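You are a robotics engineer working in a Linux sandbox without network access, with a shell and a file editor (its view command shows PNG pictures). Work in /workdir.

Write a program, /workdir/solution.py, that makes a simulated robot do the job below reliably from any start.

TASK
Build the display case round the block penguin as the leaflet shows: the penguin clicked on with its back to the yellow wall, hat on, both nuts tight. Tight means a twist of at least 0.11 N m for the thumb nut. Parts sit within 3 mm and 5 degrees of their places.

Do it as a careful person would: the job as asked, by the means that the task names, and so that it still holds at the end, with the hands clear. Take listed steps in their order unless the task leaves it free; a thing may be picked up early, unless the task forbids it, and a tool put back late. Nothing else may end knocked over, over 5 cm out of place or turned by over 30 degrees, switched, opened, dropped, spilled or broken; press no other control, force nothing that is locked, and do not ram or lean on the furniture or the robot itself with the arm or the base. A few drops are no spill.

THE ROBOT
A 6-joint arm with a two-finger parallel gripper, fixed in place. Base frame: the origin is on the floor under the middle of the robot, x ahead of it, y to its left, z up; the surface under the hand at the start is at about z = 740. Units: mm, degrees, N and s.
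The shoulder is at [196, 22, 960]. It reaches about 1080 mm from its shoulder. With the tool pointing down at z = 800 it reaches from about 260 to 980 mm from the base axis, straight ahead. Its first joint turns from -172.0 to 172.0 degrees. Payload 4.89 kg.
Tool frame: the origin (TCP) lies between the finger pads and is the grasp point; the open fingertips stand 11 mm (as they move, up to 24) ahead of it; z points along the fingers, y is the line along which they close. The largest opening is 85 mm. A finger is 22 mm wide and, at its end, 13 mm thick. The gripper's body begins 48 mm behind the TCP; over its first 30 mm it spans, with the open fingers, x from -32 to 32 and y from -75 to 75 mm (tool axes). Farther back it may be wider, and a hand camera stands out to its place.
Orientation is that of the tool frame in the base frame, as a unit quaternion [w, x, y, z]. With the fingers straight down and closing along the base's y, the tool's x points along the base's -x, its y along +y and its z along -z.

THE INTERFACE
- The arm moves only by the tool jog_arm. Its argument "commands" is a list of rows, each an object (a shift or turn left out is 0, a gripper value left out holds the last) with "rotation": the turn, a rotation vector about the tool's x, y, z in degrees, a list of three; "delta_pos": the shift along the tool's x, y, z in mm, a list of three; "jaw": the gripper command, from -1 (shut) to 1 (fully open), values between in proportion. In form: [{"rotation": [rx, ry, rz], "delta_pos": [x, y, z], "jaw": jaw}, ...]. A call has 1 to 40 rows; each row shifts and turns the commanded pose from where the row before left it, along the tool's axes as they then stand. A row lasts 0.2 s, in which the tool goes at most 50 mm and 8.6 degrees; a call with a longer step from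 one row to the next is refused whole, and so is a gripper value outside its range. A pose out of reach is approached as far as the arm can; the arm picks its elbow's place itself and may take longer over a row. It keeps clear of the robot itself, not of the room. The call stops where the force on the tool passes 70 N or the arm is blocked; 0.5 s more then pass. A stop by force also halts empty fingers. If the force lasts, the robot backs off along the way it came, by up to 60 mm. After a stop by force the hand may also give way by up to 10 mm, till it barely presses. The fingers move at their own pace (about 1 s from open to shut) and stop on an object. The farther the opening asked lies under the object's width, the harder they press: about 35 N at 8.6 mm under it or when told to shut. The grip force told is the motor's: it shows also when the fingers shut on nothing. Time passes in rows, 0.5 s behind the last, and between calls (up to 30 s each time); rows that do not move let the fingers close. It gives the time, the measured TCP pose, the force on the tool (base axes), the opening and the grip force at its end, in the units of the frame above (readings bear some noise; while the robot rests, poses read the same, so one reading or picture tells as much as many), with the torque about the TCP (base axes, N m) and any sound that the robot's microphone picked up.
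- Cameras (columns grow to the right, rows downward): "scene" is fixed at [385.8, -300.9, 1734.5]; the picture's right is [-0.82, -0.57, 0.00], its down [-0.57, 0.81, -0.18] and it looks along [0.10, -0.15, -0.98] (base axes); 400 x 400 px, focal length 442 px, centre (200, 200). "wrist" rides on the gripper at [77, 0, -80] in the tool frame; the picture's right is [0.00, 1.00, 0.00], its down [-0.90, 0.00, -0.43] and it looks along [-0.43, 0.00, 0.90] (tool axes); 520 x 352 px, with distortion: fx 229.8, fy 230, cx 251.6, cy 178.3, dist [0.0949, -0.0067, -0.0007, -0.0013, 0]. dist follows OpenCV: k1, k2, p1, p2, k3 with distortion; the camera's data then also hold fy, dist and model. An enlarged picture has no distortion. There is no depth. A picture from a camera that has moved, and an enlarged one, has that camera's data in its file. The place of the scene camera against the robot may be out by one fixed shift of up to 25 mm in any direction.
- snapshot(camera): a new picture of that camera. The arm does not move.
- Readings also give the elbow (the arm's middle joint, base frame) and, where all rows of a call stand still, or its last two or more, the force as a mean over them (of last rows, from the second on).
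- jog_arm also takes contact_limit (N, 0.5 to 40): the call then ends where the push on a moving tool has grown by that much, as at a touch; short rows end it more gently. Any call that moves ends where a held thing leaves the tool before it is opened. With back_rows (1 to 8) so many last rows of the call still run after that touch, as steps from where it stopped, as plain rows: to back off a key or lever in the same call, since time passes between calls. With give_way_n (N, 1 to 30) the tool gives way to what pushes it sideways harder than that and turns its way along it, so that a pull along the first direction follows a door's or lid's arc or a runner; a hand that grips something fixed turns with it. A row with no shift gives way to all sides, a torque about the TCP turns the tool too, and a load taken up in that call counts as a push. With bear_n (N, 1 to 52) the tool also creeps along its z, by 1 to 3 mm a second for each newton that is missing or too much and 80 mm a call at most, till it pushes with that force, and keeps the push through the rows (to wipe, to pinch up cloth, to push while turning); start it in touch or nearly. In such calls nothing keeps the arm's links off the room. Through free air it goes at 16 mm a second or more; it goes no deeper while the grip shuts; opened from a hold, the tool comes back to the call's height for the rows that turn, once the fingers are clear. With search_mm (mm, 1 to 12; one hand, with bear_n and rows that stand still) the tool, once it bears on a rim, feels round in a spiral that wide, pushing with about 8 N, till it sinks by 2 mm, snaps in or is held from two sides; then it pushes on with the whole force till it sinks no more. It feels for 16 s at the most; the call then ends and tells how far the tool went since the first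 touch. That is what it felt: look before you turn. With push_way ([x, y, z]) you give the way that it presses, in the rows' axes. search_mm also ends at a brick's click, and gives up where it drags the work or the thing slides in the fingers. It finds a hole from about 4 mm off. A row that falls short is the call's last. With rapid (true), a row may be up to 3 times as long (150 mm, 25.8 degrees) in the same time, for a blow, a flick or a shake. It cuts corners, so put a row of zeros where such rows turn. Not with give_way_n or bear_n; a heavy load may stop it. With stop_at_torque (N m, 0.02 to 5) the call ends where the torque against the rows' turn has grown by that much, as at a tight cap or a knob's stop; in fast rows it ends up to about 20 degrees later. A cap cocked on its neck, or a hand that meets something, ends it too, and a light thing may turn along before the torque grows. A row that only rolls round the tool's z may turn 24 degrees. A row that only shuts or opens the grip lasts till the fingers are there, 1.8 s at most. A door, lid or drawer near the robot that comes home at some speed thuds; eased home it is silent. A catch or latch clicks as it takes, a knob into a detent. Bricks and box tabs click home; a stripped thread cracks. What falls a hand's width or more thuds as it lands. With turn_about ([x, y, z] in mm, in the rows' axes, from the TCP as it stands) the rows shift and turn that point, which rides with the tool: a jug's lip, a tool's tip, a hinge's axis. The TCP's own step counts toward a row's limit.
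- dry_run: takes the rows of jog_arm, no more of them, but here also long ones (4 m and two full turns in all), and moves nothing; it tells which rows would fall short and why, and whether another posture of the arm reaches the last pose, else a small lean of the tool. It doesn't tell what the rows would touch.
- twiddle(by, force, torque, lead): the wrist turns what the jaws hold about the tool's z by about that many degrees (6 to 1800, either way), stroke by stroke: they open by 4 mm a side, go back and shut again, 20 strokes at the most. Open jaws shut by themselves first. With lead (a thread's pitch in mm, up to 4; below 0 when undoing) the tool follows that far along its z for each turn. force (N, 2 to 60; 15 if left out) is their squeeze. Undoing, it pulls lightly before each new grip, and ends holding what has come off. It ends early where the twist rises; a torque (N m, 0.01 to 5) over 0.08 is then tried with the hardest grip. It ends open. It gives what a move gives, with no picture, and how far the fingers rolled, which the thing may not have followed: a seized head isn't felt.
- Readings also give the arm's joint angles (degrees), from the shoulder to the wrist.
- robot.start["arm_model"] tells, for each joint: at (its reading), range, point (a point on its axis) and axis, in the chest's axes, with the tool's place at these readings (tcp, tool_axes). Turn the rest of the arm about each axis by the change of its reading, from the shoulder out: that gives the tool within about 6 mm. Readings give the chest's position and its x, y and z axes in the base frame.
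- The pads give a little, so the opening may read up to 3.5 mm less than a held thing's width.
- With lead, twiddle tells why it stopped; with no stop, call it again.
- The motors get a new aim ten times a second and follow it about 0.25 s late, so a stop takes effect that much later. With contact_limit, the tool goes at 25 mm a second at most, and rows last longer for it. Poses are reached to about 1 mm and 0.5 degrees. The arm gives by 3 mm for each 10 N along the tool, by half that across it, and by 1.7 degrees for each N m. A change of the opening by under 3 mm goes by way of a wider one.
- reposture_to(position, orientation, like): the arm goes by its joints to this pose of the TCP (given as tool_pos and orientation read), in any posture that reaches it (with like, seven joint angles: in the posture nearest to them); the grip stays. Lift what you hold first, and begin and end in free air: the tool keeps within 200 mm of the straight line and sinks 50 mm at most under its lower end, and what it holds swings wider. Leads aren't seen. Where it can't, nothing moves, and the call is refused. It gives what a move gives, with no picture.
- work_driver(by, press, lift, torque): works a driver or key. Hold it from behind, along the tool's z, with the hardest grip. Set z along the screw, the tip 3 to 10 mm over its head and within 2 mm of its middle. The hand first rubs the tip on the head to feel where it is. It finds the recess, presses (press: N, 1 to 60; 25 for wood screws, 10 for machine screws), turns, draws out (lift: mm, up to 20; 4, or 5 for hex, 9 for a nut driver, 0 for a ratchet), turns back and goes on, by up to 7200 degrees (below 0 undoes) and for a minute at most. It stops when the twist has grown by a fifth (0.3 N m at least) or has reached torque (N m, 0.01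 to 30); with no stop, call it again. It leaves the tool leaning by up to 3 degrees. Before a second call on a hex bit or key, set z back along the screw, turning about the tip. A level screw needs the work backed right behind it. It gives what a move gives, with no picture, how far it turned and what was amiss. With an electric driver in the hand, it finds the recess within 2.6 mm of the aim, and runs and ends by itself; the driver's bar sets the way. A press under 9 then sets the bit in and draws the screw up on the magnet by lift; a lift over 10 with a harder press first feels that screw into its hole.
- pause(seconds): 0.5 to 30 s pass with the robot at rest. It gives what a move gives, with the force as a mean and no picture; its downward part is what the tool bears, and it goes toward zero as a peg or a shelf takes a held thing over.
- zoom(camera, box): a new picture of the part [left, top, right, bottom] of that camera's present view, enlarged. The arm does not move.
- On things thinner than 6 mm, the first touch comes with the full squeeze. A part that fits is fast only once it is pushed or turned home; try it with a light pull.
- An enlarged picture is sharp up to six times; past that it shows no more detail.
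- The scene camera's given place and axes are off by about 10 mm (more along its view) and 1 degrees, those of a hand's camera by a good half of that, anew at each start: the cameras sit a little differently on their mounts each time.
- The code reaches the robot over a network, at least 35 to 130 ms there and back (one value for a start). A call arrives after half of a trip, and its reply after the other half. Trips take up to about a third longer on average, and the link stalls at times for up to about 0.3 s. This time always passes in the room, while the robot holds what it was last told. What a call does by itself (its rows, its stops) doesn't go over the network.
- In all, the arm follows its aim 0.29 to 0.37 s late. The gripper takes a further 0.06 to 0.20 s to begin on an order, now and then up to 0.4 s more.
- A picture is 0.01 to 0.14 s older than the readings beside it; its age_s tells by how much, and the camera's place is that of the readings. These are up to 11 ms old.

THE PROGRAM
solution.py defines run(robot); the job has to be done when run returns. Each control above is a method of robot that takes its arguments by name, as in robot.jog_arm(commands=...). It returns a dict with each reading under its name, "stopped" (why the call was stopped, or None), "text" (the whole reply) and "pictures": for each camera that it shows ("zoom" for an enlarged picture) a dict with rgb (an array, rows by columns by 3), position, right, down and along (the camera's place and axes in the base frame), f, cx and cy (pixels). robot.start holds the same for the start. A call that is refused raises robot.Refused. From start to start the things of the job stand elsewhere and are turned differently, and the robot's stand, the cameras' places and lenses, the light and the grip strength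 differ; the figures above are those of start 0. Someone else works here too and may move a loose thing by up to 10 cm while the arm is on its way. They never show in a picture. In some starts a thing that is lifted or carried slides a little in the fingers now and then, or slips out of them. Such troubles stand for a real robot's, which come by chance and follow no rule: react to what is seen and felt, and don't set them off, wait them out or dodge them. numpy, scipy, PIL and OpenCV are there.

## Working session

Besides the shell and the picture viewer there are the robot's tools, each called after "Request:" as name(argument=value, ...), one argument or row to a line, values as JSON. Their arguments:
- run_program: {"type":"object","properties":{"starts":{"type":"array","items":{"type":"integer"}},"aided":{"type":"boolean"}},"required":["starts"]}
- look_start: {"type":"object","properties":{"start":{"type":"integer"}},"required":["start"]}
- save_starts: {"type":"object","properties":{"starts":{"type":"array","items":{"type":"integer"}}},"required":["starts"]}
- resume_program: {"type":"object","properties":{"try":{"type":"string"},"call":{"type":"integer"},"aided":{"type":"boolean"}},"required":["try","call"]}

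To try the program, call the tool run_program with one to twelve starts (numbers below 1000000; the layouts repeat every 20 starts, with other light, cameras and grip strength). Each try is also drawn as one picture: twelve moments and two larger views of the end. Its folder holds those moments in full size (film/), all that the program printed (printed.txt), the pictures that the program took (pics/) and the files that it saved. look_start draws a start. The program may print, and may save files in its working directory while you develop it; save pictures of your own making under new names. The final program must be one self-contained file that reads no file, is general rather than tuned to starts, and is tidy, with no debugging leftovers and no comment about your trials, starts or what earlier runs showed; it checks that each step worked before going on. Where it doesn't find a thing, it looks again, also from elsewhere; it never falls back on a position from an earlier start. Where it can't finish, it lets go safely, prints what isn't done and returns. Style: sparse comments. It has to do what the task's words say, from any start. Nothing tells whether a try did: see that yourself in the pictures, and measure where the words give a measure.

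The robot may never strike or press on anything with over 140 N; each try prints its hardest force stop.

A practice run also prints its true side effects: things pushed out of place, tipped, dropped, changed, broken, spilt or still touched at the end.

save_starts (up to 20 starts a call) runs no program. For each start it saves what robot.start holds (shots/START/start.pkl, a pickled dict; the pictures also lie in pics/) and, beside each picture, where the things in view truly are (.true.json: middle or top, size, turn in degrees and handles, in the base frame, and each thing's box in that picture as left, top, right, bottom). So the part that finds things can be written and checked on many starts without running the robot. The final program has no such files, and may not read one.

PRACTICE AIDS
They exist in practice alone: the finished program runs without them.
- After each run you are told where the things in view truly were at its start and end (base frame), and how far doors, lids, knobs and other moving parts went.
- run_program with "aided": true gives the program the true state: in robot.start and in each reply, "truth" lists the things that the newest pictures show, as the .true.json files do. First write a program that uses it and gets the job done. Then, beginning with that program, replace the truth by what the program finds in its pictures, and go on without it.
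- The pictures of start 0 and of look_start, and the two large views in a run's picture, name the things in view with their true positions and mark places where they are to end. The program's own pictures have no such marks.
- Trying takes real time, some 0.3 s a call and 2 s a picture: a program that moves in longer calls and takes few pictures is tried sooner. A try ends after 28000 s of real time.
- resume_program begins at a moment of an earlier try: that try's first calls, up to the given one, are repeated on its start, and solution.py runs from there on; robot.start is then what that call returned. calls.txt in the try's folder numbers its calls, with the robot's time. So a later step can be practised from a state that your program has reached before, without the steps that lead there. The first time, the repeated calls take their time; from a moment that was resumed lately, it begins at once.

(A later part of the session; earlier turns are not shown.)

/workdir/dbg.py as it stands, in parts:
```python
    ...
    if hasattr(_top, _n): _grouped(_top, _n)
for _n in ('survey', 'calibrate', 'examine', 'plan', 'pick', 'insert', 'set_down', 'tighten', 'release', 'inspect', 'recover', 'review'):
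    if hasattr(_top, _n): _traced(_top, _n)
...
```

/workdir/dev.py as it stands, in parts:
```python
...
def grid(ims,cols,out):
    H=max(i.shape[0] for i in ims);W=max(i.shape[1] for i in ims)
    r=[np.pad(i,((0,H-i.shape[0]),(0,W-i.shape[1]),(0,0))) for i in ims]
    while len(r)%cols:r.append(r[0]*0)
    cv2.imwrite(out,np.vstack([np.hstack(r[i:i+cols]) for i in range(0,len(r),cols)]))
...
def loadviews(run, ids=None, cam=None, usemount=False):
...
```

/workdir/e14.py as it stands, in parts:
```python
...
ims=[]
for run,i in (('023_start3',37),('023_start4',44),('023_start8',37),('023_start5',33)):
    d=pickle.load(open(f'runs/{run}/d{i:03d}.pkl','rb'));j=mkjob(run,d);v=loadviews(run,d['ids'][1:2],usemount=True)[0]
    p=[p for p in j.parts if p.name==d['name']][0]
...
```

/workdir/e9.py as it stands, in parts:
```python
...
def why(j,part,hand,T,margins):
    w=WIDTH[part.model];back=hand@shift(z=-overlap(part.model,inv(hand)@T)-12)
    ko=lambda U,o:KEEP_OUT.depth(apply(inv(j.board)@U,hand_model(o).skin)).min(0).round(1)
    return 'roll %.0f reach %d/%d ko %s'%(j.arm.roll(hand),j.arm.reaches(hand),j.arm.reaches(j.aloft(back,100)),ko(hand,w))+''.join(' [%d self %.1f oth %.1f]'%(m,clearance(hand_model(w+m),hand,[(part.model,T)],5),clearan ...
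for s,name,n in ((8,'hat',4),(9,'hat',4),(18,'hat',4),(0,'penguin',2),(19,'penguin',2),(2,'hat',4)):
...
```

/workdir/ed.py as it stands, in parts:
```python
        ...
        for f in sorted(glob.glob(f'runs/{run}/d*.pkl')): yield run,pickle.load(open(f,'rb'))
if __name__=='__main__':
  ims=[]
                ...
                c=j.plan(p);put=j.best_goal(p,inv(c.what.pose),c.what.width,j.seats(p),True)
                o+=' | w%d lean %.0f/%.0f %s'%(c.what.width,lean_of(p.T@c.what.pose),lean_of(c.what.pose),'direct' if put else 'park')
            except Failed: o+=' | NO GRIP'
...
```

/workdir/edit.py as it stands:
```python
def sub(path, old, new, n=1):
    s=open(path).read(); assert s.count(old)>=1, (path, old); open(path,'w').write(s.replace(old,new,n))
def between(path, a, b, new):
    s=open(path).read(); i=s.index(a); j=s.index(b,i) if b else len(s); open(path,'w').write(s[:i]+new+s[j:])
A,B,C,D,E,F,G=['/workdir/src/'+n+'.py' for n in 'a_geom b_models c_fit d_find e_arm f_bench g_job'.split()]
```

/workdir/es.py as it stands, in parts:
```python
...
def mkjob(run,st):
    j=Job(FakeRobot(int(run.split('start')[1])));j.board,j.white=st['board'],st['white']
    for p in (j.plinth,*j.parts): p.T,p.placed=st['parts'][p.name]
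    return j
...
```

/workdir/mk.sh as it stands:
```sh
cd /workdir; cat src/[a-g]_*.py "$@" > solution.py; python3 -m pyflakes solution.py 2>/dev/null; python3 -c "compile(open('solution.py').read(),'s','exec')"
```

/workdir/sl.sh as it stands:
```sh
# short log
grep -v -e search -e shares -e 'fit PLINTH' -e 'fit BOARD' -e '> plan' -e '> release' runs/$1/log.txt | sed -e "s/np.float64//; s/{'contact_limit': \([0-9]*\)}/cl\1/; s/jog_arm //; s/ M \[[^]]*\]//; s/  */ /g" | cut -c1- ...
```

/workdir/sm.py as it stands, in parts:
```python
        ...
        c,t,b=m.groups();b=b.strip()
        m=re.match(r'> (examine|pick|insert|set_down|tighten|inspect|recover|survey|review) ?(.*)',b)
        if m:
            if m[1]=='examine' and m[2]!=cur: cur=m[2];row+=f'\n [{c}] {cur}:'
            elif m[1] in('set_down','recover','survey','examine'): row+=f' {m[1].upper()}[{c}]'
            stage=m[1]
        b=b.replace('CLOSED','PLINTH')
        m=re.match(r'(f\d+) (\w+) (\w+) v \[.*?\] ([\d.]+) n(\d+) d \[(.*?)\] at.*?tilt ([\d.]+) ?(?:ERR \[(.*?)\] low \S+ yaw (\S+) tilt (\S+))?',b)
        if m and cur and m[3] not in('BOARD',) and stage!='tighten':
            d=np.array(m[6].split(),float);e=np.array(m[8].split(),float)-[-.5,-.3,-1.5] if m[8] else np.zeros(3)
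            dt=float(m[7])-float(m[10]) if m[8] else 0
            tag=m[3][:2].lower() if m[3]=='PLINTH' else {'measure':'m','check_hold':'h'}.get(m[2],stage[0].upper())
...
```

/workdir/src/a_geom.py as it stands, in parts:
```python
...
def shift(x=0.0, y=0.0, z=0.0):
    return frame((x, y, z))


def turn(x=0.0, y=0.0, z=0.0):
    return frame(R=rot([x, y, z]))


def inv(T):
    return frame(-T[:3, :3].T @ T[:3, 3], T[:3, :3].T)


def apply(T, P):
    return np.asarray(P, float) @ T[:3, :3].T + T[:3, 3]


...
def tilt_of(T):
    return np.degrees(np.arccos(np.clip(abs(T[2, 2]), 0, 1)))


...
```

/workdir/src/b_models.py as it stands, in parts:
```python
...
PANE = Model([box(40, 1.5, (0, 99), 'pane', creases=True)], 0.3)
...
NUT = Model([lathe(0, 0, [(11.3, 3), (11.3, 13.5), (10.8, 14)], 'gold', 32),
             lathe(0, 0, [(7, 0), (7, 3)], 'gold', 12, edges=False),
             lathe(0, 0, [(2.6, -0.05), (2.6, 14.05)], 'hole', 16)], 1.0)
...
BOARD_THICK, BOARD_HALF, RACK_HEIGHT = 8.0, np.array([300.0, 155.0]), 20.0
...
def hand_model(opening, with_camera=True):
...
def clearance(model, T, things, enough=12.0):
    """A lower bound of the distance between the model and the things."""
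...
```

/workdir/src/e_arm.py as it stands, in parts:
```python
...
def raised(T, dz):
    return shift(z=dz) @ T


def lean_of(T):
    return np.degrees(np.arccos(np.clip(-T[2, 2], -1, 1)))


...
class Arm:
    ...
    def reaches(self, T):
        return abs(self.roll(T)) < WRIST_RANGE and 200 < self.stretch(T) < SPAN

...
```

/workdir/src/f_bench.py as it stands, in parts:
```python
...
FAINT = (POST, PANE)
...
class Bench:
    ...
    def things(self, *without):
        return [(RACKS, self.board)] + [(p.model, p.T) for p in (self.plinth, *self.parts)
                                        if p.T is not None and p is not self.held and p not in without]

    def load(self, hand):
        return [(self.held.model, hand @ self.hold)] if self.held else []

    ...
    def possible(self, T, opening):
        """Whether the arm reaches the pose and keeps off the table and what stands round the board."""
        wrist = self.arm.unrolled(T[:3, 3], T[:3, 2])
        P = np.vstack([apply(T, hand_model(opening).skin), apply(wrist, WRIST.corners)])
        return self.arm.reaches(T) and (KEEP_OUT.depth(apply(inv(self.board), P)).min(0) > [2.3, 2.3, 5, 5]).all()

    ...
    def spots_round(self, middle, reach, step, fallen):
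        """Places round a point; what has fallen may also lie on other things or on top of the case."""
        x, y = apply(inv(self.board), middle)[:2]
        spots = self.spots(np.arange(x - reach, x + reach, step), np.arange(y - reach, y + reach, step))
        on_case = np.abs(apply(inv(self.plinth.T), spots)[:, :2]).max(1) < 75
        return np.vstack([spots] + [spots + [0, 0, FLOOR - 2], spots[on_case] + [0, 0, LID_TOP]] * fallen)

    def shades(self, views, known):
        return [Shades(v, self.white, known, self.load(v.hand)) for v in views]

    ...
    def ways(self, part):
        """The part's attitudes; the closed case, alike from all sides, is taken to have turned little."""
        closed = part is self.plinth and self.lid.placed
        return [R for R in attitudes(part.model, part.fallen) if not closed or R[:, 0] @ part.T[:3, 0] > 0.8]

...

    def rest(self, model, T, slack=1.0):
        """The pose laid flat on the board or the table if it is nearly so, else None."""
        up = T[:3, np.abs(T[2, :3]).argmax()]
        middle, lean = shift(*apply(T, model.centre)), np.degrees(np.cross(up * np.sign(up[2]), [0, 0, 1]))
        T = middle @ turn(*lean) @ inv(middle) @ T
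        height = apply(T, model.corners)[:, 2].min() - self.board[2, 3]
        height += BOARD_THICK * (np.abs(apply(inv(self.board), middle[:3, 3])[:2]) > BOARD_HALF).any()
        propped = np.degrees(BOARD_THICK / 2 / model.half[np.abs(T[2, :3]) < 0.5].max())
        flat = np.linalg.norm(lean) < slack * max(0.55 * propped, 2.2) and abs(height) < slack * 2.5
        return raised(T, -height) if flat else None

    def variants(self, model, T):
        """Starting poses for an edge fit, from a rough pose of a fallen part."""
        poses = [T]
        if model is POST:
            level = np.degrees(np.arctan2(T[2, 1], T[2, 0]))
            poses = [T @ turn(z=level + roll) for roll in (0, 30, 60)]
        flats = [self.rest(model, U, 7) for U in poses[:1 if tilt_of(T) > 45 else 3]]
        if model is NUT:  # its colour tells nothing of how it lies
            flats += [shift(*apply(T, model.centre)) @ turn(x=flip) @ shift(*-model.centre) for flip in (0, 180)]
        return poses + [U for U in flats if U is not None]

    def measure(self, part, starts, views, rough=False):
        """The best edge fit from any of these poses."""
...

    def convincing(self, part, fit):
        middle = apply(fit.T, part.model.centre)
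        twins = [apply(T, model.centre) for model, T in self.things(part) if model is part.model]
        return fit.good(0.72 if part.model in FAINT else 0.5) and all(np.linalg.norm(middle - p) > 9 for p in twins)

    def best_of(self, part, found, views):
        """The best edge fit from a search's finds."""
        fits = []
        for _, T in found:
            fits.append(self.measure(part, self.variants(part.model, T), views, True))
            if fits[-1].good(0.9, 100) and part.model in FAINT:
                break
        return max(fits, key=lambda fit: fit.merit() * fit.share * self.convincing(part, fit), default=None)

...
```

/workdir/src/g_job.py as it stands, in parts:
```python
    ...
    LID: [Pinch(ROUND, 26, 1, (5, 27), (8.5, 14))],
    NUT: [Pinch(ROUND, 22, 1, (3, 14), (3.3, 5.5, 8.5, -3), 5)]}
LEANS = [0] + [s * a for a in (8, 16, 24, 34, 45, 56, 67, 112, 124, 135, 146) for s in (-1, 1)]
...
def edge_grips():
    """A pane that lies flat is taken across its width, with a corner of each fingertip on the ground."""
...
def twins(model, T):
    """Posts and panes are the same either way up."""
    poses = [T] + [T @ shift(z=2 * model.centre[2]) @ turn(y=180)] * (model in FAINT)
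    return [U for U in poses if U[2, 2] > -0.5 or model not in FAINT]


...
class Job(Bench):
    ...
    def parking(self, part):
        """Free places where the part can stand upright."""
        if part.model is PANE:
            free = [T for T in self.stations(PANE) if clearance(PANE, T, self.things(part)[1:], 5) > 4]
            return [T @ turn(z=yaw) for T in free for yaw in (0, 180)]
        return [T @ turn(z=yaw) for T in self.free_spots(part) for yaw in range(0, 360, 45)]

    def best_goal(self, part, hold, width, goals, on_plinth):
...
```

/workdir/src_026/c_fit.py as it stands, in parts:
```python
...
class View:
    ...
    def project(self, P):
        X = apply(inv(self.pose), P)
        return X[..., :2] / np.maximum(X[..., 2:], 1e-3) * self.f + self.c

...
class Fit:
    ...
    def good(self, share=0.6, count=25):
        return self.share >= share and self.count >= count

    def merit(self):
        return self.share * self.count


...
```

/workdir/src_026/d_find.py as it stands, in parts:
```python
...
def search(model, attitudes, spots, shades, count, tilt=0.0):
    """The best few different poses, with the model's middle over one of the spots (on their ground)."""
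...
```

View /workdir/v/c.png

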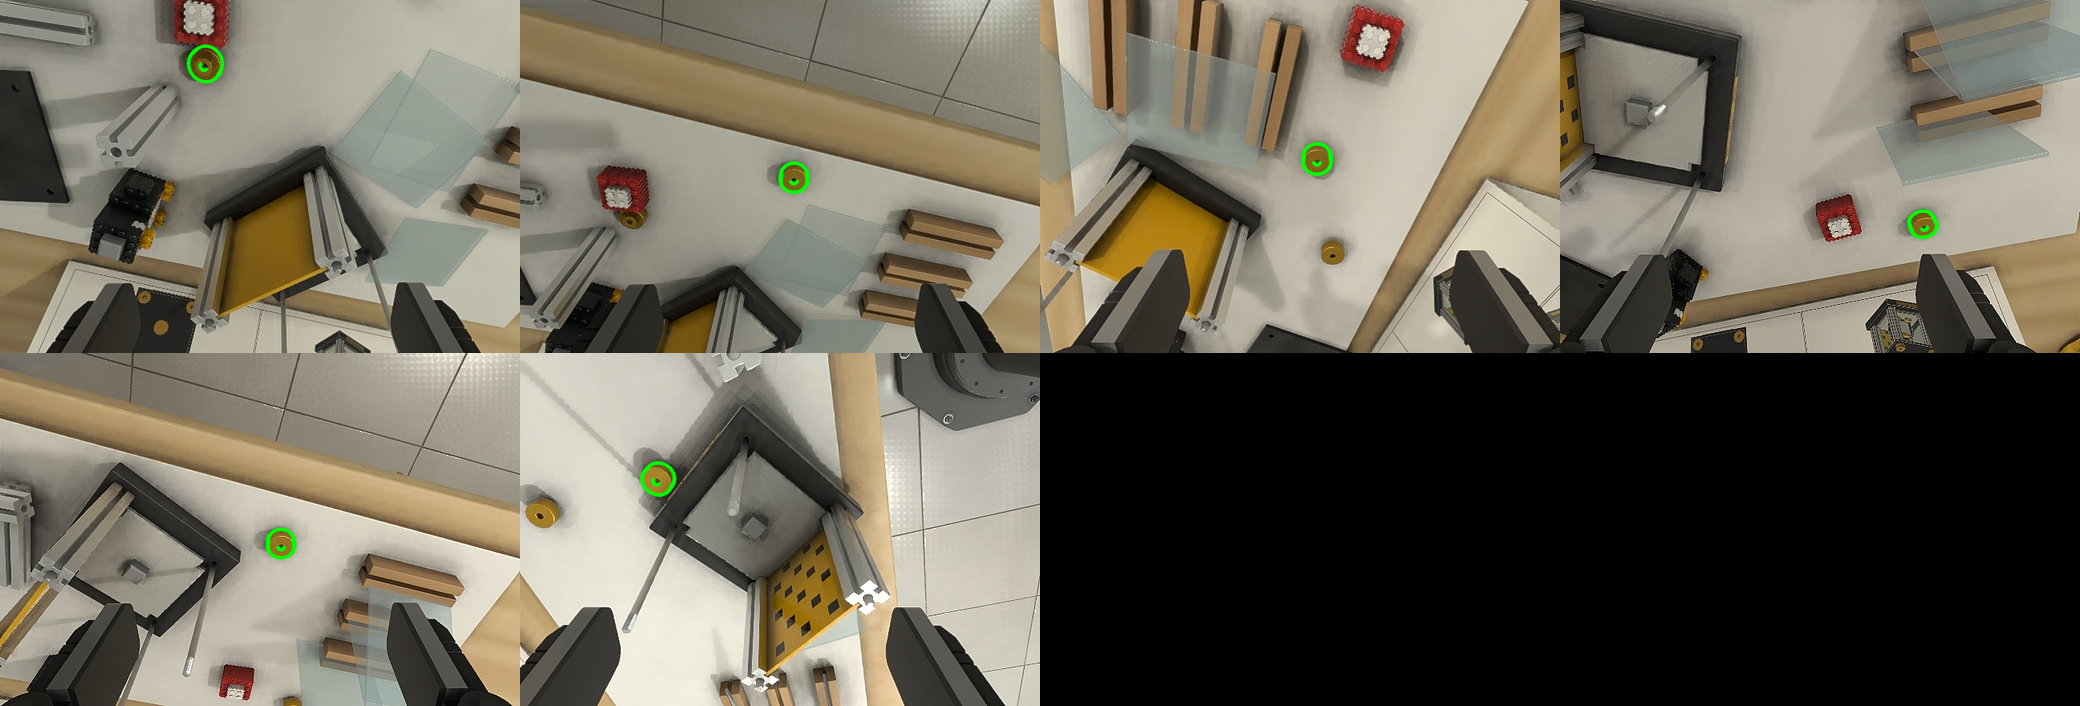

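```bash
cd /workdir && export OMP_NUM_THREADS=1 && python3 - <<'E'
from edit import *
between(F,"    def rest(","    def variants(",'''    def above_ground(self, model, T):
        """The height of the model's lowest point over the board or the table under it."""
        P = apply(inv(self.board) @ T, model.corners)
        return (P[:, 2] + BOARD_THICK * (np.abs(P[:, :2]) > BOARD_HALF).any(1)).min()

    def rest(self, model, T, slack=1.0):
        """The pose laid flat on the board or the table if it is nearly so, else None."""
        up = T[:3, np.abs(T[2, :3]).argmax()]
        middle, lean = shift(*apply(T, model.centre)), np.degrees(np.cross(up * np.sign(up[2]), [0, 0, 1]))
        T = middle @ turn(*lean) @ inv(middle) @ T
        height = self.above_ground(model, T)
        propped = np.degrees(BOARD_THICK / 2 / model.half[np.abs(T[2, :3]) < 0.5].max())
        flat = np.linalg.norm(lean) < slack * max(0.55 * propped, 2.2) and abs(height) < slack * 2.5
        return raised(T, -height) if flat else None

''')
between(F,"    def convincing(","    def best_of(",'''    def convincing(self, part, fit):
        """Whether the fit is good, not sunk in the ground, and not another part of the same kind."""
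        middle = apply(fit.T, part.model.centre)
        apart = [np.linalg.norm(apply(T, m.centre) - middle) > 9 for m, T in self.things(part) if m is part.model]
        sunk = part.fallen and self.above_ground(part.model, fit.T) < -2.4
        return fit.good(0.72 if part.model in FAINT else 0.5) and all(apart) and not sunk

''')
sub(F,"return max(fits, key=lambda fit: fit.merit() * fit.share * self.convincing(part, fit), default=None)",
"return max(fits, key=lambda fit: (self.convincing(part, fit), fit.merit() * fit.share), default=None)")
sub(G,"(3.3, 5.5, 8.5, -3), 5)","(3.3, 5.5, 8.5, 10.5, -7.5), 5)")
E
(timeout 1500 python3 ed.py v/d.png POST,NUT 023 > ed_post.txt 2>&1 &); timeout 570 python3 ed.py v/e.png PANE 023; cat ed_post.txt
```

```text
start3 16 left pane | 0.81:e11/t80 0.79:e6/t87 0.76:e1/t81 0.74:e6/t50 | 0.85/375 e1 tilt 90/90 | NO GRIP 2s 18s
start3 23 right pane | 0.87:e3/t90 0.86:e3/t90 0.84:e16/t82 0.82:e21/t86 | 0.86/441 e1 tilt 90/90 | NO GRIP 2s 14s
start3 30 front pane | 0.97:e4/t71 0.96:e6/t68 0.84:e7/t82 0.81:e4/t89 | 0.96/470 e1 tilt 77/77 | NO GRIP 2s 10s
start4 16 left pane | 0.94:e3/t80 0.94:e7/t82 0.91:e5/t75 0.90:e6/t87 | 0.91/538 e0 tilt 84/96 | NO GRIP 2s 11s
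start4 23 right pane | 0.98:e5/t78 0.98:e3/t77 0.90:e7/t63 0.88:e48/t32 | 0.94/491 e1 tilt 83/96 | NO GRIP 2s 12s
start4 30 front pane | 0.94:e5/t90 0.94:e5/t83 0.93:e2/t83 0.93:e3/t87 | 0.81/337 e1 tilt 85/95 | NO GRIP 2s 17s
start5 16 left pane | 0.90:e5/t23 0.82:e15/t3 0.80:e15/t45 0.80:e19/t5 | 0.91/429 e1 tilt 35/35 | w80 lean 23/58 park 36s 44s
start5 26 front pane | 0.86:e16/t24 0.80:e19/t10 0.78:e5/t3 0.77:e29/t22 | 0.98/503 e1 tilt 4/3 | w3 lean 4/0 direct 1s 11s
start8 16 left pane | 0.64:e51/t17 0.46:e255/t60 0.44:e251/t56 0.41:e239/t13 | 0.62/210 e254 tilt 75/2 11s
start8 23 right pane | 0.78:e49/t89 0.73:e2/t85 0.72:e47/t22 0.72:e4/t87 | 0.90/297 e1 tilt 90/90 | NO GRIP 2s 18s
start8 30 front pane | 0.87:e4/t90 0.86:e7/t82 0.86:e6/t85 0.82:e14/t76 | 0.92/302 e1 tilt 90/90 | NO GRIP 2s 12s
start3 37 left post | 0.85:e5/t2 0.82:e7/t1 0.78:e3/t1 0.76:e18/t3 | 0.91/764 e1 tilt 0/0 | w18 lean 0/0 direct 1s 19s
start3 44 right post | 0.83:e6/t88 0.82:e4/t86 0.78:e3/t1 0.73:e8/t1 | 0.90/580 e1 tilt 90/90 | w18 lean 23/67 direct 1s 11s
start3 51 left nut | 0.97:e2/t85 0.96:e3/t75 0.94:e2/t73 0.94:e3/t59 | 0.88/171 e1 tilt 0/180 | NO GRIP 19s 36s
start3 58 right nut | 0.97:e3/t82 0.96:e3/t88 0.96:e3/t72 0.96:e3/t87 | 0.80/228 e0 tilt 0/0 | w22 lean 0/0 direct 2s 24s
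start4 37 left post | 0.77:e17/t1 0.76:e2/t0 0.76:e14/t1 0.75:e19/t2 | 0.93/858 e0 tilt 0/0 | w18 lean 0/0 direct 1s 19s
start4 44 right post | 0.88:e10/t84 0.87:e4/t87 0.85:e29/t83 0.84:e35/t89 | 0.89/653 e1 tilt 87/87 | w18 lean 42/45 direct 1s 31s
start4 51 left nut | 0.98:e2/t87 0.98:e2/t83 0.97:e3/t80 0.96:e2/t90 | 0.85/242 e0 tilt 0/0 | w22 lean 0/0 direct 4s 25s
```

```bash
cd /workdir && export OMP_NUM_THREADS=1 && cat > e22.py <<'E'
from ed import *
def setup(run,i):
    d=pickle.load(open(f'runs/{run}/d{i:03d}.pkl','rb'));j=mkjob(run,d);vs=loadviews(run,d['ids'],usemount=True)
    p=[p for p in j.parts if p.name==d['name']][0];p.fallen=True;m=p.model;fn=f'v/fit_{run}_{i}.pkl'
    if not os.path.exists(fn):
        found=search(m,j.ways(p),j.spots_round(d['middle'][:3,3],130,max(m.radius/7,4),True),j.shades(vs,j.things(p)),6,12)
        pickle.dump(j.best_of(p,found[:4],vs).T,open(fn,'wb'))
    p.T=pickle.load(open(fn,'rb'));j.arm.aim=vs[-1].hand
    return j,p,vs
if __name__=='__main__':
  for run,i in (('023_start3',16),('023_start3',30),('023_start8',30),('023_start4',16)):
    j,p,vs=setup(run,i);print(run,i,'ground',j.above_ground(PANE,p.T),apply(inv(j.board)@p.T,PANE.centre))
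    for g in edge_grips()[:4]:
        for T in twins(PANE,p.T):
            H=T@g.pose
            if lean_of(H)>68: continue
            put=j.best_goal(p,inv(g.pose),80,j.parking(p),False)
            print('  lean %.0f'%lean_of(H),'reach',j.arm.reaches(H),'poss',j.possible(H,80),j.possible(H,85),'self %.1f'%clearance(hand_model(85),H,[(PANE,T)],3),'others %.1f'%clearance(hand_model(85),H,j.things(p),9),'put',put and put.merit,len(j.parking(p)))
  j,p,vs=setup('023_start3',51)
  for T in j.variants(NUT,p.T):
    f=j.measure(p,[T],vs,True);print(f.share,f.count,tilt_of(f.T),j.above_ground(NUT,f.T))
E
python3 e22.py; cat ed_post.txt | tail -7
```

```text
023_start3 16 ground 0.12900115629028708 [-100.79  -50.04    1.63]
  lean 23 reach True poss True True self 2.9 others -2.7 put 3.959356460823597 2
  lean 23 reach False poss False False self 2.9 others 1.8 put 3.959356460823597 2
  lean 23 reach False poss False False self 2.9 others -2.7 put None 2
  lean 23 reach True poss True True self 2.9 others 1.8 put None 2
023_start3 30 ground -0.036793580079564236 [-146.61   67.82   12.86]
  lean 36 reach True poss True True self 2.9 others -0.8 put 3.96885844310686 6
  lean 10 reach True poss True True self 2.9 others -22.2 put 3.96885844310686 6
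  lean 36 reach True poss True True self 2.9 others -0.8 put None 6
  lean 10 reach True poss True True self 2.9 others -22.2 put None 6
023_start8 30 ground 0.06441400432985644 [ -77.27 -104.88    1.56]
  lean 23 reach True poss True True self 2.9 others -18.4 put 3.9738404986917857 6
  lean 23 reach True poss True True self 2.9 others -14.9 put 3.9738404986917857 6
  lean 23 reach False poss False False self 2.9 others -18.4 put 3.986559909041222 6
  lean 23 reach True poss True True self 2.9 others -14.9 put 3.986559909041222 6
023_start4 16 ground -4.570451571953413 [-122.55 -170.42   -1.05]
  lean 30 reach True poss False False self 2.9 others 9.0 put 3.978927199949383 2
  lean 18 reach True poss True True self 2.9 others -8.2 put 3.978927199949383 2
  lean 30 reach True poss False False self 2.9 others 9.0 put None 2
  lean 18 reach True poss True True self 2.9 others -8.2 put None 2
0.8615384615384616 168 0.005205217482899556 0.09322843394988567
0.8666666666666667 169 0.005310360554516188 0.08996182942574116
0.7384615384615385 144 0.003990209305166877 -0.04206631943634027
0.8615384615384616 168 0.004851971670888734 0.09323105648482333
start4 37 left post | 0.77:e17/t1 0.76:e2/t0 0.76:e14/t1 0.75:e19/t2 | 0.93/858 e0 tilt 0/0 | w18 lean 0/0 direct 1s 19s
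start4 44 right post | 0.88:e10/t84 0.87:e4/t87 0.85:e29/t83 0.84:e35/t89 | 0.89/653 e1 tilt 87/87 | w18 lean 42/45 direct 1s 31s
start4 51 left nut | 0.98:e2/t87 0.98:e2/t83 0.97:e3/t80 0.96:e2/t90 | 0.85/242 e0 tilt 0/0 | w22 lean 0/0 direct 4s 25s
start5 33 left post | 0.82:e3/t83 0.80:e2/t82 0.75:e23/t79 0.74:e18/t82 | 0.97/857 e1 tilt 90/90 | w18 lean 23/67 direct 2s 17s
start5 40 right post | 0.76:e4/t86 0.76:e5/t88 0.65:e34/t83 0.63:e15/t89 | 0.90/785 e2 tilt 81/81 | w18 lean 54/45 direct 2s 22s
start5 47 left nut | 0.96:e2/t82 0.96:e2/t79 0.96:e3/t70 0.96:e2/t79 | 0.93/266 e1 tilt 0/0 | w22 lean 0/0 direct 1s 19s
start5 54 right nut | 0.96:e1/t77 0.96:e2/t87 0.96:e2/t88 0.96:e3/t88 | 0.87/250 e1 tilt 0/0 | w22 lean 0/0 direct 3s 22s
```

```bash
cd /workdir && python3 - <<'E'
from edit import *
sub('dbg.py',"('survey', 'calibrate', 'examine', 'plan', 'pick', 'insert', 'set_down', 'tighten', 'release', 'inspect', 'recover', 'review')","('survey', 'calibrate', 'examine', 'hunt', 'plan', 'pick', 'insert', 'set_down', 'tighten', 'release', 'inspect', 'recover', 'drag')")
sub('sm.py',"survey|review)","survey|hunt|drag)")
sub('sm.py',"('set_down','recover','survey','examine')","('set_down','recover','survey','examine','hunt','drag')")
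sub('sm.py',"""        b=b.replace('CLOSED','PLINTH')
""","""        closed='CLOSED' in b;b=b.replace('CLOSED','PLINTH').replace('the held thing left the tool; the commanded pose is now the measured one','SLIP')
""")
sub('sm.py',"""            dt=float(m[7])""","""            if closed: e[2]=0
            dt=float(m[7])""")
E
sh mk.sh dbg.py
```

```text
(no output)
```

Request:
run_program(
  starts=[30,33,34,0],
  aided=true,
)

```text
start 30: the program ran to its end; ended at 1127 s after 379 calls; force stops 0; side effects: none; picture: runs/027_start30/film.png
truly, at the start (base frame, mm): case plinth middle [481.0, -509.0, 815.0], turned -135.0 degrees; corner post middle [315.0, -612.0, 798.0], turned -135.0 degrees; corner post middle [265.0, -661.0, 798.0], turned -135.0 degrees; acrylic pane middle [584.0, -330.0, 797.0], turned -135.0 degrees; acrylic pane middle [623.0, -369.0, 797.0], turned -135.0 degrees; acrylic pane middle [662.0, -408.0, 797.0], turned -135.0 degrees; case lid middle [383.0, -728.0, 761.0], turned -175.0 degrees; block penguin middle [535.0, -638.0, 786.0], turned -121.0 degrees; red bobble hat middle [742.0, -483.0, 760.0], turned -57.0 degrees; thumb nut middle [354.0, -531.0, 755.0], turned 19.0 degrees; thumb nut middle [629.0, -491.0, 755.0], turned -95.0 degrees; folded yellow t-shirt middle [152.0, -866.0, 771.0], turned -134.0 degrees; case work board middle [520.0, -548.0, 754.0], turned -135.0 degrees; folded yellow t-shirt middle [162.0, -870.0, 750.0], turned -136.0 degrees
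truly, at the end (base frame, mm): case plinth middle [480.0, -508.0, 815.0], turned -136.0 degrees; corner post middle [481.0, -442.0, 818.0], turned -46.0 degrees; case lid middle [480.0, -508.0, 881.0], turned -135.0 degrees; thumb nut middle [481.0, -443.0, 880.0], turned 55.0 degrees; thumb nut middle [415.0, -507.0, 880.0], turned 107.0 degrees; case work board middle [520.0, -548.0, 754.0], turned -135.0 degrees; case leaflet middle [802.0, -714.0, 873.0], turned -135.0 degrees
The case is built.
cpu 181 wall 1218 pics 105

start 33: the program ran to its end; ended at 1138 s after 374 calls; force stops 0; side effects: none; picture: runs/027_start33/film.png
truly, at the start (base frame, mm): case plinth middle [584.0, -408.0, 815.0], turned -136.0 degrees; corner post middle [416.0, -507.0, 798.0], turned -136.0 degrees; corner post middle [365.0, -555.0, 798.0], turned -136.0 degrees; acrylic pane middle [692.0, -231.0, 797.0], turned -136.0 degrees; acrylic pane middle [730.0, -271.0, 797.0], turned -136.0 degrees; acrylic pane middle [768.0, -311.0, 797.0], turned -136.0 degrees; case lid middle [547.0, -641.0, 761.0], turned -151.0 degrees; block penguin middle [682.0, -567.0, 786.0], turned -86.0 degrees; red bobble hat middle [759.0, -181.0, 760.0], turned -43.0 degrees; thumb nut middle [712.0, -455.0, 755.0], turned -151.0 degrees; thumb nut middle [619.0, -238.0, 755.0], turned -88.0 degrees; case work board middle [622.0, -448.0, 754.0], turned -136.0 degrees
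truly, at the end (base frame, mm): case plinth middle [584.0, -408.0, 815.0], turned -136.0 degrees; corner post middle [585.0, -343.0, 818.0], turned -50.0 degrees; corner post middle [518.0, -407.0, 818.0], turned -45.0 degrees; case lid middle [584.0, -408.0, 881.0], turned 44.0 degrees; thumb nut middle [585.0, -343.0, 880.0], turned -152.0 degrees; thumb nut middle [519.0, -407.0, 880.0], turned -149.0 degrees; case work board middle [622.0, -448.0, 754.0], turned -136.0 degrees; case leaflet middle [889.0, -610.0, 873.0], turned -138.0 degrees
The case is built.
cpu 162 wall 1217 pics 100

start 34: the program ran to its end; ended at 1404 s after 477 calls; force stops 0; side effects: none; picture: runs/027_start34/film.png
truly, at the start (base frame, mm): case plinth middle [474.0, -526.0, 815.0], turned 149.0 degrees; corner post middle [244.0, -470.0, 798.0], turned -135.0 degrees; corner post middle [194.0, -520.0, 798.0], turned -135.0 degrees; acrylic pane middle [514.0, -189.0, 797.0], turned -135.0 degrees; acrylic pane middle [553.0, -227.0, 797.0], turned -135.0 degrees; acrylic pane middle [591.0, -266.0, 797.0], turned -135.0 degrees; case lid middle [310.0, -657.0, 761.0], turned 155.0 degrees; block penguin middle [352.0, -308.0, 786.0], turned 144.0 degrees; red bobble hat middle [537.0, -354.0, 760.0], turned 131.0 degrees; thumb nut middle [294.0, -365.0, 755.0], turned 38.0 degrees; thumb nut middle [671.0, -378.0, 755.0], turned 62.0 degrees; case work board middle [449.0, -407.0, 754.0], turned -135.0 degrees; black two-by-four brick middle [848.0, 42.0, 746.0], turned -133.0 degrees
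truly, at the end (base frame, mm): case plinth middle [474.0, -525.0, 815.0], turned 149.0 degrees; corner post middle [538.0, -509.0, 818.0], turned -30.0 degrees; corner post middle [458.0, -461.0, 818.0], turned -28.0 degrees; acrylic pane middle [514.0, -549.0, 817.0], turned 59.0 degrees; acrylic pane middle [434.0, -501.0, 817.0], turned 59.0 degrees; acrylic pane middle [498.0, -484.0, 817.0], turned -31.0 degrees; case lid middle [474.0, -525.0, 881.0], turned 59.0 degrees; block penguin middle [476.0, -522.0, 811.0], turned 149.0 degrees; thumb nut middle [537.0, -509.0, 880.0], turned -36.0 degrees; thumb nut middle [551.0, -411.0, 759.0], turned -44.0 degrees; case work board middle [449.0, -407.0, 754.0], turned -135.0 degrees; case leaflet middle [701.0, -605.0, 873.0], turned -129.0 degrees; crumpled yellow t-shirt middle [1001.0, -399.0, 767.0]
right nut: stopped in row 11: the held thing left the tool; the commanded pose is now the measured one
right nut: the right nut cannot be grasped
right nut: the right nut cannot be grasped
right nut: the right nut cannot be grasped
right nut: the right nut cannot be grasped
right nut: the right nut cannot be grasped
right nut: the right nut cannot be grasped
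right nut: the right nut cannot be grasped
right nut: the right nut cannot be grasped
Stopped: the right nut could not be fitted. Not done: right nut
cpu 474 wall 1566 pics 136

start 0: the program ran to its end; ended at 1112 s after 374 calls; force stops 0; side effects: none; picture: runs/027_start0/film.png
truly, at the start (base frame, mm): case plinth middle [463.0, -407.0, 815.0], turned 133.0 degrees; corner post middle [296.0, -499.0, 798.0], turned -135.0 degrees; corner post middle [246.0, -548.0, 798.0], turned -135.0 degrees; acrylic pane middle [567.0, -218.0, 797.0], turned -135.0 degrees; acrylic pane middle [606.0, -257.0, 797.0], turned -135.0 degrees; acrylic pane middle [644.0, -296.0, 797.0], turned -135.0 degrees; case lid middle [361.0, -682.0, 761.0], turned -147.0 degrees; block penguin middle [386.0, -505.0, 786.0], turned -123.0 degrees; red bobble hat middle [589.0, -480.0, 760.0], turned 12.0 degrees; thumb nut middle [370.0, -326.0, 747.0], turned 141.0 degrees; thumb nut middle [337.0, -440.0, 755.0], turned -36.0 degrees; case work board middle [501.0, -436.0, 754.0], turned -135.0 degrees
truly, at the end (base frame, mm): case plinth middle [464.0, -407.0, 815.0], turned 133.0 degrees; corner post middle [529.0, -410.0, 818.0], turned -48.0 degrees; corner post middle [467.0, -342.0, 818.0], turned -47.0 degrees; acrylic pane middle [495.0, -441.0, 817.0], turned -138.0 degrees; acrylic pane middle [432.0, -373.0, 817.0], turned -137.0 degrees; acrylic pane middle [499.0, -376.0, 817.0], turned -47.0 degrees; case lid middle [464.0, -407.0, 881.0], turned 132.0 degrees; block penguin middle [467.0, -404.0, 811.0], turned 133.0 degrees; thumb nut middle [467.0, -342.0, 880.0], turned 90.0 degrees; thumb nut middle [529.0, -410.0,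 880.0], turned -17.0 degrees; case work board middle [502.0, -436.0, 754.0], turned -135.0 degrees; case leaflet middle [748.0, -634.0, 873.0], turned -136.0 degrees
The case is built.
cpu 176 wall 1182 pics 100
```

```bash
cd /workdir && export OMP_NUM_THREADS=1 && python3 sm.py 027 | sed -e 's/ [mPhI][6-9][0-9]//g; s/ [mPhI]100//g' | cut -c1-330; ls runs/027_start34/*NUT* | tail -2
```

```text
== 027_start0 ['camera p=[-0.14 -1.39 10.08] r=[-0.21 -0.15 -0.54] True']
 SURVEY[12] SURVEY[33]
 [33] penguin: {1.6 open 51 at [-0. -8. 73.] lean 8} (L12 snap)
 [65] hat: (L12 snap)
 [95] left post: (L4) (L4) (L4)
 [131] right post: (L4)
 [167] left pane: (L4)
 [199] right pane: (L4)
 [231] front pane:<-0 -0 -2 0 0 -0> (L4)
 [267] lid: h51 h52!f094(0.2 -0.3 0.2 t-2) (L4) (L8)<0 -0 0 -0 -0 -2> (L8)
 [304] left nut: {8.7 open 40 at [ 0.  0. 28.] lean 0} (L4) tw1040 tw900 tw241T
 [341] right nut: (L4) tw1040 tw900 tw228T
== 027_start30 ['camera p=[-3.5  12.59  5.62] r=[-0.18 -0.06 -0.03] True']
 SURVEY[12] SURVEY[33]
 [33] penguin: (L12 snap)
 [67] hat: P57!f030(0.2 1.6 0.0 t0) P59 (L12 snap)
 [99] left post: (L4)
 [135] right post: (L4) (L4)
 [173] left pane:!f066(0.6 1.5 0.5 t-0)!f070(0.7 1.5 0.8 t0)!f072(0.9 1.6 0.8 t0)!f076(0.6 1.5 0.8 t0) (L4)
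 [209] right pane: (L4)!f088(0.6 1.6 0.8 t0)
 [243] front pane:!f090(0.4 1.7 0.7 t-0)!f091(0.5 1.6 0.7 t-0) (L4)
 [275] lid: (L8)
 [307] left nut: {7.7 open 40 at [ 0.  0. 28.] lean 0}!f114(0.9 1.4 0.0 t0) pl64 (L4) tw1050 tw900 tw244T
 [342] right nut:!f124(0.6 1.6 0.4 t0) (L4) tw1060 tw900 tw243T!f135(0.6 1.5 0.0 t0)
== 027_start33 ['camera p=[-2.73 -1.76  1.8 ] r=[-0.08 -0.56  0.08] True']
 SURVEY[12] SURVEY[33]
 [33] penguin: (L12 snap)
 [65] hat: (L8) (L12 - snap)
 [97] left post:<-0 0 -18 0 0 -0> (L4)
 [129] right post:
 [165] left pane: (L4)!f066(1.1 -0.4 4.6 t0) NOTPLACED EXAMINE[197]
 [209] right pane:<0 0 -16 -0 0 -0> (L4)
 [241] front pane: (L4)
 [273] lid: (L8)
 [303] left nut: (L4) tw1050 tw900 tw239T
 [340] right nut: (L4) (L8) tw1060 tw900 tw239T
== 027_start34 ['camera p=[-1.09  4.06  3.15] r=[-0.08 -0.36  1.07] True']
 SURVEY[12] SURVEY[33]
 [33] penguin: (L12 - snap)
 [66] hat: (L12 snap)
 [98] left post: (L4) (L4) (L4)
 [136] right post: (L4)
 [168] left pane: (L4)
 [200] right pane:<-0 0 -2 0 0 -0>!f072(1.5 0.5 2.1 t0)<-0 -0 -2 -0 0 0> (L4)
 [234] front pane: (L4)!f090(1.9 -0.2 0.5 t0)
 [270] lid:!f093(1.2 1.3 -1.9 t0)!f096(1.9 -0.6 -1.5 t0) (L8)
 [302] left nut: (L4) tw1050 tw900 tw242T
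 [340] right nut: ( stopped in row 11: SLIP thud) **[356] insert stopped in row 11: SLIP** RECOVER[356] HUNT[356]!f121(3.3 3.5 -0.1 t0) EXAMINE[365] m57!f123(3.5 3.2 -0.1 t0) m56!f124(3.5 3.2 -0.1 t0)!f127(3.4 3.4 -0.2 t0) **[371] plan the right nut cannot be grasped** RECOVER[371] HUNT[371] m58!f130(3.3 3.8 -0.2 t0) m55!f131(4.
runs/027_start34/f189_NUT.jpg
runs/027_start34/f190_NUT.jpg
```

```bash
cd /workdir && export OMP_NUM_THREADS=1 && sh sl.sh 027_start34 200 | sed -n '/> hunt/,$p' | head -12; sh sl.sh 027_start33 200 | grep -A6 'inspect left pane' | head -8;  python3 - <<'E'
import cv2,glob,numpy as np
fs=[glob.glob('runs/027_start34/f%03d*'%i)[0] for i in (121,124,127)]+glob.glob('runs/027_start33/f066*')
ims=[cv2.resize(cv2.imread(f),None,fx=.7,fy=.7) for f in fs]
cv2.imwrite('v/a.png',np.vstack([np.hstack(ims[:2]),np.hstack(ims[2:])]))
E
```

```text
[356 946s] > hunt right nut
[358 950s] {} -> None [563.5, -369.9, 946.8] F [0.32, 0.12, 0.07] w 84.8 0.1 
[365 959s] f119 measure NUT v [97, 98, 99] 0.72 n164 d [ 0.3 2.3 0.5 -2. -3.6 -0.9] at [ 546. -415.8 757.4] yaw 135.8 tilt 90.0 ERR [-0.2 0.2 -1.6] low 2.1 yaw -0 tilt 90
[365 959s] f120 measure NUT v [97, 98, 99] 0.74 n168 d [ 1.6 3. 0.4 -4.6 -7.5 -3.3] at [ 546. -415.9 757.4] yaw 135.8 tilt 90.0 ERR [-0.1 0.1 -1.6] low 2.1 yaw -0 tilt 90
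[365 959s] f121 measure NUT v [97, 98, 99] 0.83 n186 d [-1. 2.2 -3.5 3.7 1.2 -0.7] at [ 558.8 -402.9 757.4] yaw -45.2 tilt 90.0 ERR [ 2.8 3.2 -1.6] low 2.1 yaw -1 tilt 90
[365 959s] f122 measure NUT v [97, 98, 99] 0.77 n181 d [-2.4 1.8 -0.5 2.7 14.8 -0.3] at [ 545.9 -415.6 757.2] yaw 131.8 tilt 89.1 ERR [ 0.1 0. -1.7] low 2.0 yaw -4 tilt 90
[365 959s] > examine right nut
[371 984s] f123 measure NUT v [100, 101] 0.57 n95 d [ 0.2 -0. 0. -0. 1.4 -0. ] at [ 558.9 -403. 757.4] yaw -43.8 tilt 90.0 ERR [ 3. 2.9 -1.6] low 2.1 yaw 0 tilt 90
[371 984s] f124 measure NUT v [100, 101] 0.56 n94 d [ 0. -0. 0. -0. 0. -0.] at [ 558.9 -403.1 757.4] yaw -43.8 tilt 90.0 ERR [ 3. 2.9 -1.6] low 2.1 yaw 0 tilt 90
[371 984s] f125 measure NUT v [100, 101] 0.62 n110 d [ -1.4 -1.7 -0.4 -19.7 8.4 8.1] at [ 546.8 -415.6 757.4] yaw 136.5 tilt 90.0 ERR [ 0.6 0.4 -1.6] low 2.1 yaw 0 tilt 90
[371 984s] f126 measure NUT v [100, 101] 0.60 n107 d [ -0.8 -5.3 -0. -22.8 2.8 -1.1] at [ 546.8 -415.6 757.4] yaw 136.4 tilt 90.0 ERR [ 0.6 0.4 -1.6] low 2.1 yaw 0 tilt 90
[371 984s] f127 measure NUT v [100, 101] 0.60 n100 d [-0.1 3.2 -0.5 17.3 4.4 -9.6] at [ 559.1 -403.2 757.3] yaw -48.1 tilt 90.0 ERR [ 2.9 3.1 -1.7] low 2.0 yaw -4 tilt 90
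[191 442s] > inspect left pane
[193 446s] {} -> None [628.7, -376.1, 948.5] F [-0.45, 0.11, 0.41] w 85.0 0.0 
[197 450s] f066 fit PANE v [53, 54] 0.78 n127 d [-0.1 -0.1 3.8 0.2 -0.1 -0.1] at [ 617.4 -376.7 770.6] yaw 133.6 tilt 0.2 ERR [ 0.6 -0.7 3.1] low 2.5 yaw 1 tilt 0
[197 450s] placed False
[197 450s] > examine left pane
[203 461s] f067 measure PANE v [55, 56] 0.84 n133 d [-0.5 -0.1 0.6 0.4 0.5 -0. ] at [ 617.8 -376.1 766.8] yaw 133.5 tilt 0.3 ERR [ 0.6 0. -0.7] low -1.4 yaw 0 tilt 0
[203 461s] > inspect left pane
[209 472s] f069 fit PANE v [57, 58] 0.94 n117 d [-0.3 -0.2 -0.3 0.3 -0.3 -0.2] at [ 617.4 -376.8 766.5] yaw 133.5 tilt 0.4 ERR [ 0.8 -0.8 -1. ] low -1.7 yaw 0 tilt 0
```

View /workdir/v/a.png

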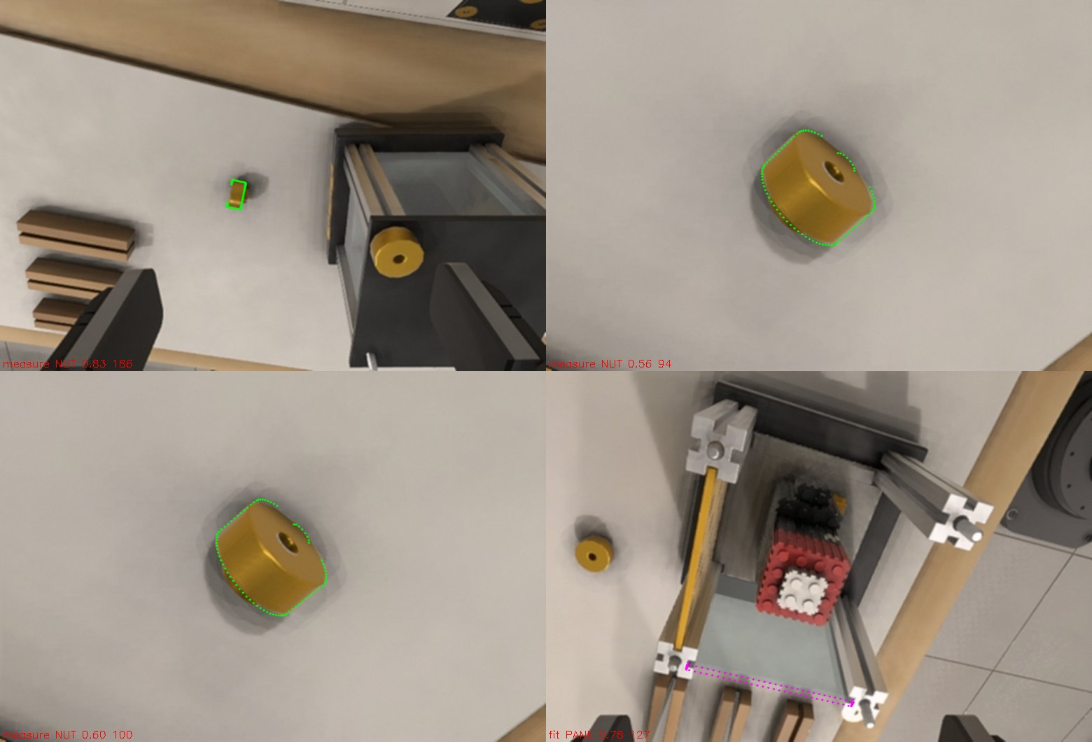

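```bash
cd /workdir && export OMP_NUM_THREADS=1 && cat > e23.py <<'E'
from e22 import *
ims=[]
def crop(v,c,r=17):
    u=v.project(c);s=r*v.f/np.linalg.norm(c-v.eye)
    M=np.array([[130/s,0,130-u[0]*130/s],[0,130/s,130-u[1]*130/s]])
    return cv2.warpAffine(v.rgb[:,:,::-1].astype(np.uint8),M,(260,260),flags=cv2.INTER_CUBIC)
if __name__=='__main__':
  for v in loadviews('027_start34',[97,98,99,100,101,105,106],usemount=True): ims.append(crop(v,np.array([551,-411,757.4])))
  j,p,vs=setup('023_start3',51)
  for v in vs: ims.append(crop(v,apply(p.T,NUT.centre)))
  grid(ims,5,'v/a.png')
E
python3 e23.py; sed -n '/^class Solid/,$p' src/a_geom.py
```

```text
class Solid:
    """A convex piece of one colour."""

    def __init__(self, points, colour, creases=False, edges=True):
        self.points, self.colour, self.creases = np.asarray(points, float), colour, creases
        hull = ConvexHull(self.points)
        eq = hull.equations
        self.planes = eq[np.unique(eq.round(5), axis=0, return_index=True)[1]]
        self.facets = self.points[hull.simplices], eq[:, :3]
        self.edges = [(*self.points[np.delete(hull.simplices[i], k)], eq[i, :3], eq[j, :3])
                      for i in range(len(eq)) for k, j in enumerate(hull.neighbors[i])
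                      if edges and i < j and eq[i, :3] @ eq[j, :3] < 0.9999]


def box(x, y, z, colour=None, bevel=0.0, **options):
    x, y, z = [(-s, s) if np.isscalar(s) else sorted(s) for s in (x, y, z)]
    points = [(a, b, c) for a in x for b in y for c in (z[0], z[1] - bevel)]
    if bevel:
        points += [(a, b, z[1]) for a in (x[0] + bevel, x[1] - bevel) for b in (y[0] + bevel, y[1] - bevel)]
    return Solid(points, colour, **options)


def lathe(x, y, profile, colour, sides=24, **options):
    angles = np.arange(sides) * 2 * np.pi / sides
    return Solid([(x + r * np.cos(a), y + r * np.sin(a), z) for r, z in profile for a in angles], colour, **options)


class Model:
    def __init__(self, solids, step=2.0):
        self.solids = solids
        self.planes = np.vstack([s.planes for s in solids])
        self.starts = np.cumsum([0] + [len(s.planes) for s in solids[:-1]])
        self.colours = np.array([s.colour for s in solids])
        self.corners = np.vstack([s.points for s in solids])
        self.half = np.ptp(self.corners, axis=0) / 2
        self.centre = self.corners.min(0) + self.half
        self.radius = np.linalg.norm(self.corners - self.centre, axis=1).max()
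        rows = []
        for i, s in enumerate(solids):
            for a, b, n1, n2 in s.edges:
                length = np.linalg.norm(b - a)
                count = int(np.clip(length / step + 0.53, 1, 30))
                if length > 0.45:
                    rows += [(*(a + (b - a) * (k + 0.5) / count), *(b - a) / length, *n1, *n2, i, s.creases)
                             for k in range(count)]
        rows = np.array(rows).reshape(-1, 14)
        own = rows[:, 12].astype(int)
        merged = (self.depth(rows[:, :3]) < 0.02) & (self.colours == self.colours[own][:, None])
        self.samples = rows[merged.sum(1) < 2]

    @functools.cache
    def surface(self, spacing):
        """Points spread over the outside, with the normal and the colour at each."""
        rng = np.random.default_rng(0)
        points, normals, colours = [], [], []
        for s in self.solids:
            corners, facing = s.facets
            area = np.linalg.norm(np.cross(corners[:, 1] - corners[:, 0], corners[:, 2] - corners[:, 0]), axis=1) / 2
            count = int(area.sum() / spacing ** 2) + 1
            which = np.searchsorted(np.cumsum(area), (np.arange(count) + 0.5) / count * area.sum())
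            points.append((corners[which] * rng.dirichlet([1, 1, 1], count)[..., None]).sum(1))
            normals.append(facing[which])
            colours += [s.colour] * count
        points, normals = np.vstack(points), np.vstack(normals)
        outside = self.depth(points + 0.1 * normals).min(1) > 0
        return points[outside], normals[outside], np.array(colours)[outside]

    def skin(self):
        """Points along the edges and over the faces, for clearance checks."""
        along = [np.linspace(a, b, int(np.linalg.norm(b - a) / 4) + 2) for s in self.solids for a, b, _, _ in s.edges]
        return np.vstack(along + [self.surface(7.0)[0]])

    def depth(self, P):
        """Signed distance (a lower bound) from each point to each solid."""
        return np.maximum.reduceat(P @ self.planes[:, :3].T + self.planes[:, 3], self.starts, axis=1)

    def cast(self, eye, P, grow=0.0):
        """Where the rays from eye to P (0 to 1) enter each solid; inf where they miss."""
        start = self.planes[:, :3] @ eye + self.planes[:, 3] - grow
        rate = (P - eye) @ self.planes[:, :3].T
        rate[np.abs(rate) < 1e-9] = 1e-9
        t = -start / rate
        enter = np.maximum.reduceat(np.where(rate < 0, t, 0), self.starts, axis=1)
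        leave = np.minimum.reduceat(np.where(rate > 0, t, np.inf), self.starts, axis=1)
        return np.where(enter < leave, enter, np.inf)
```

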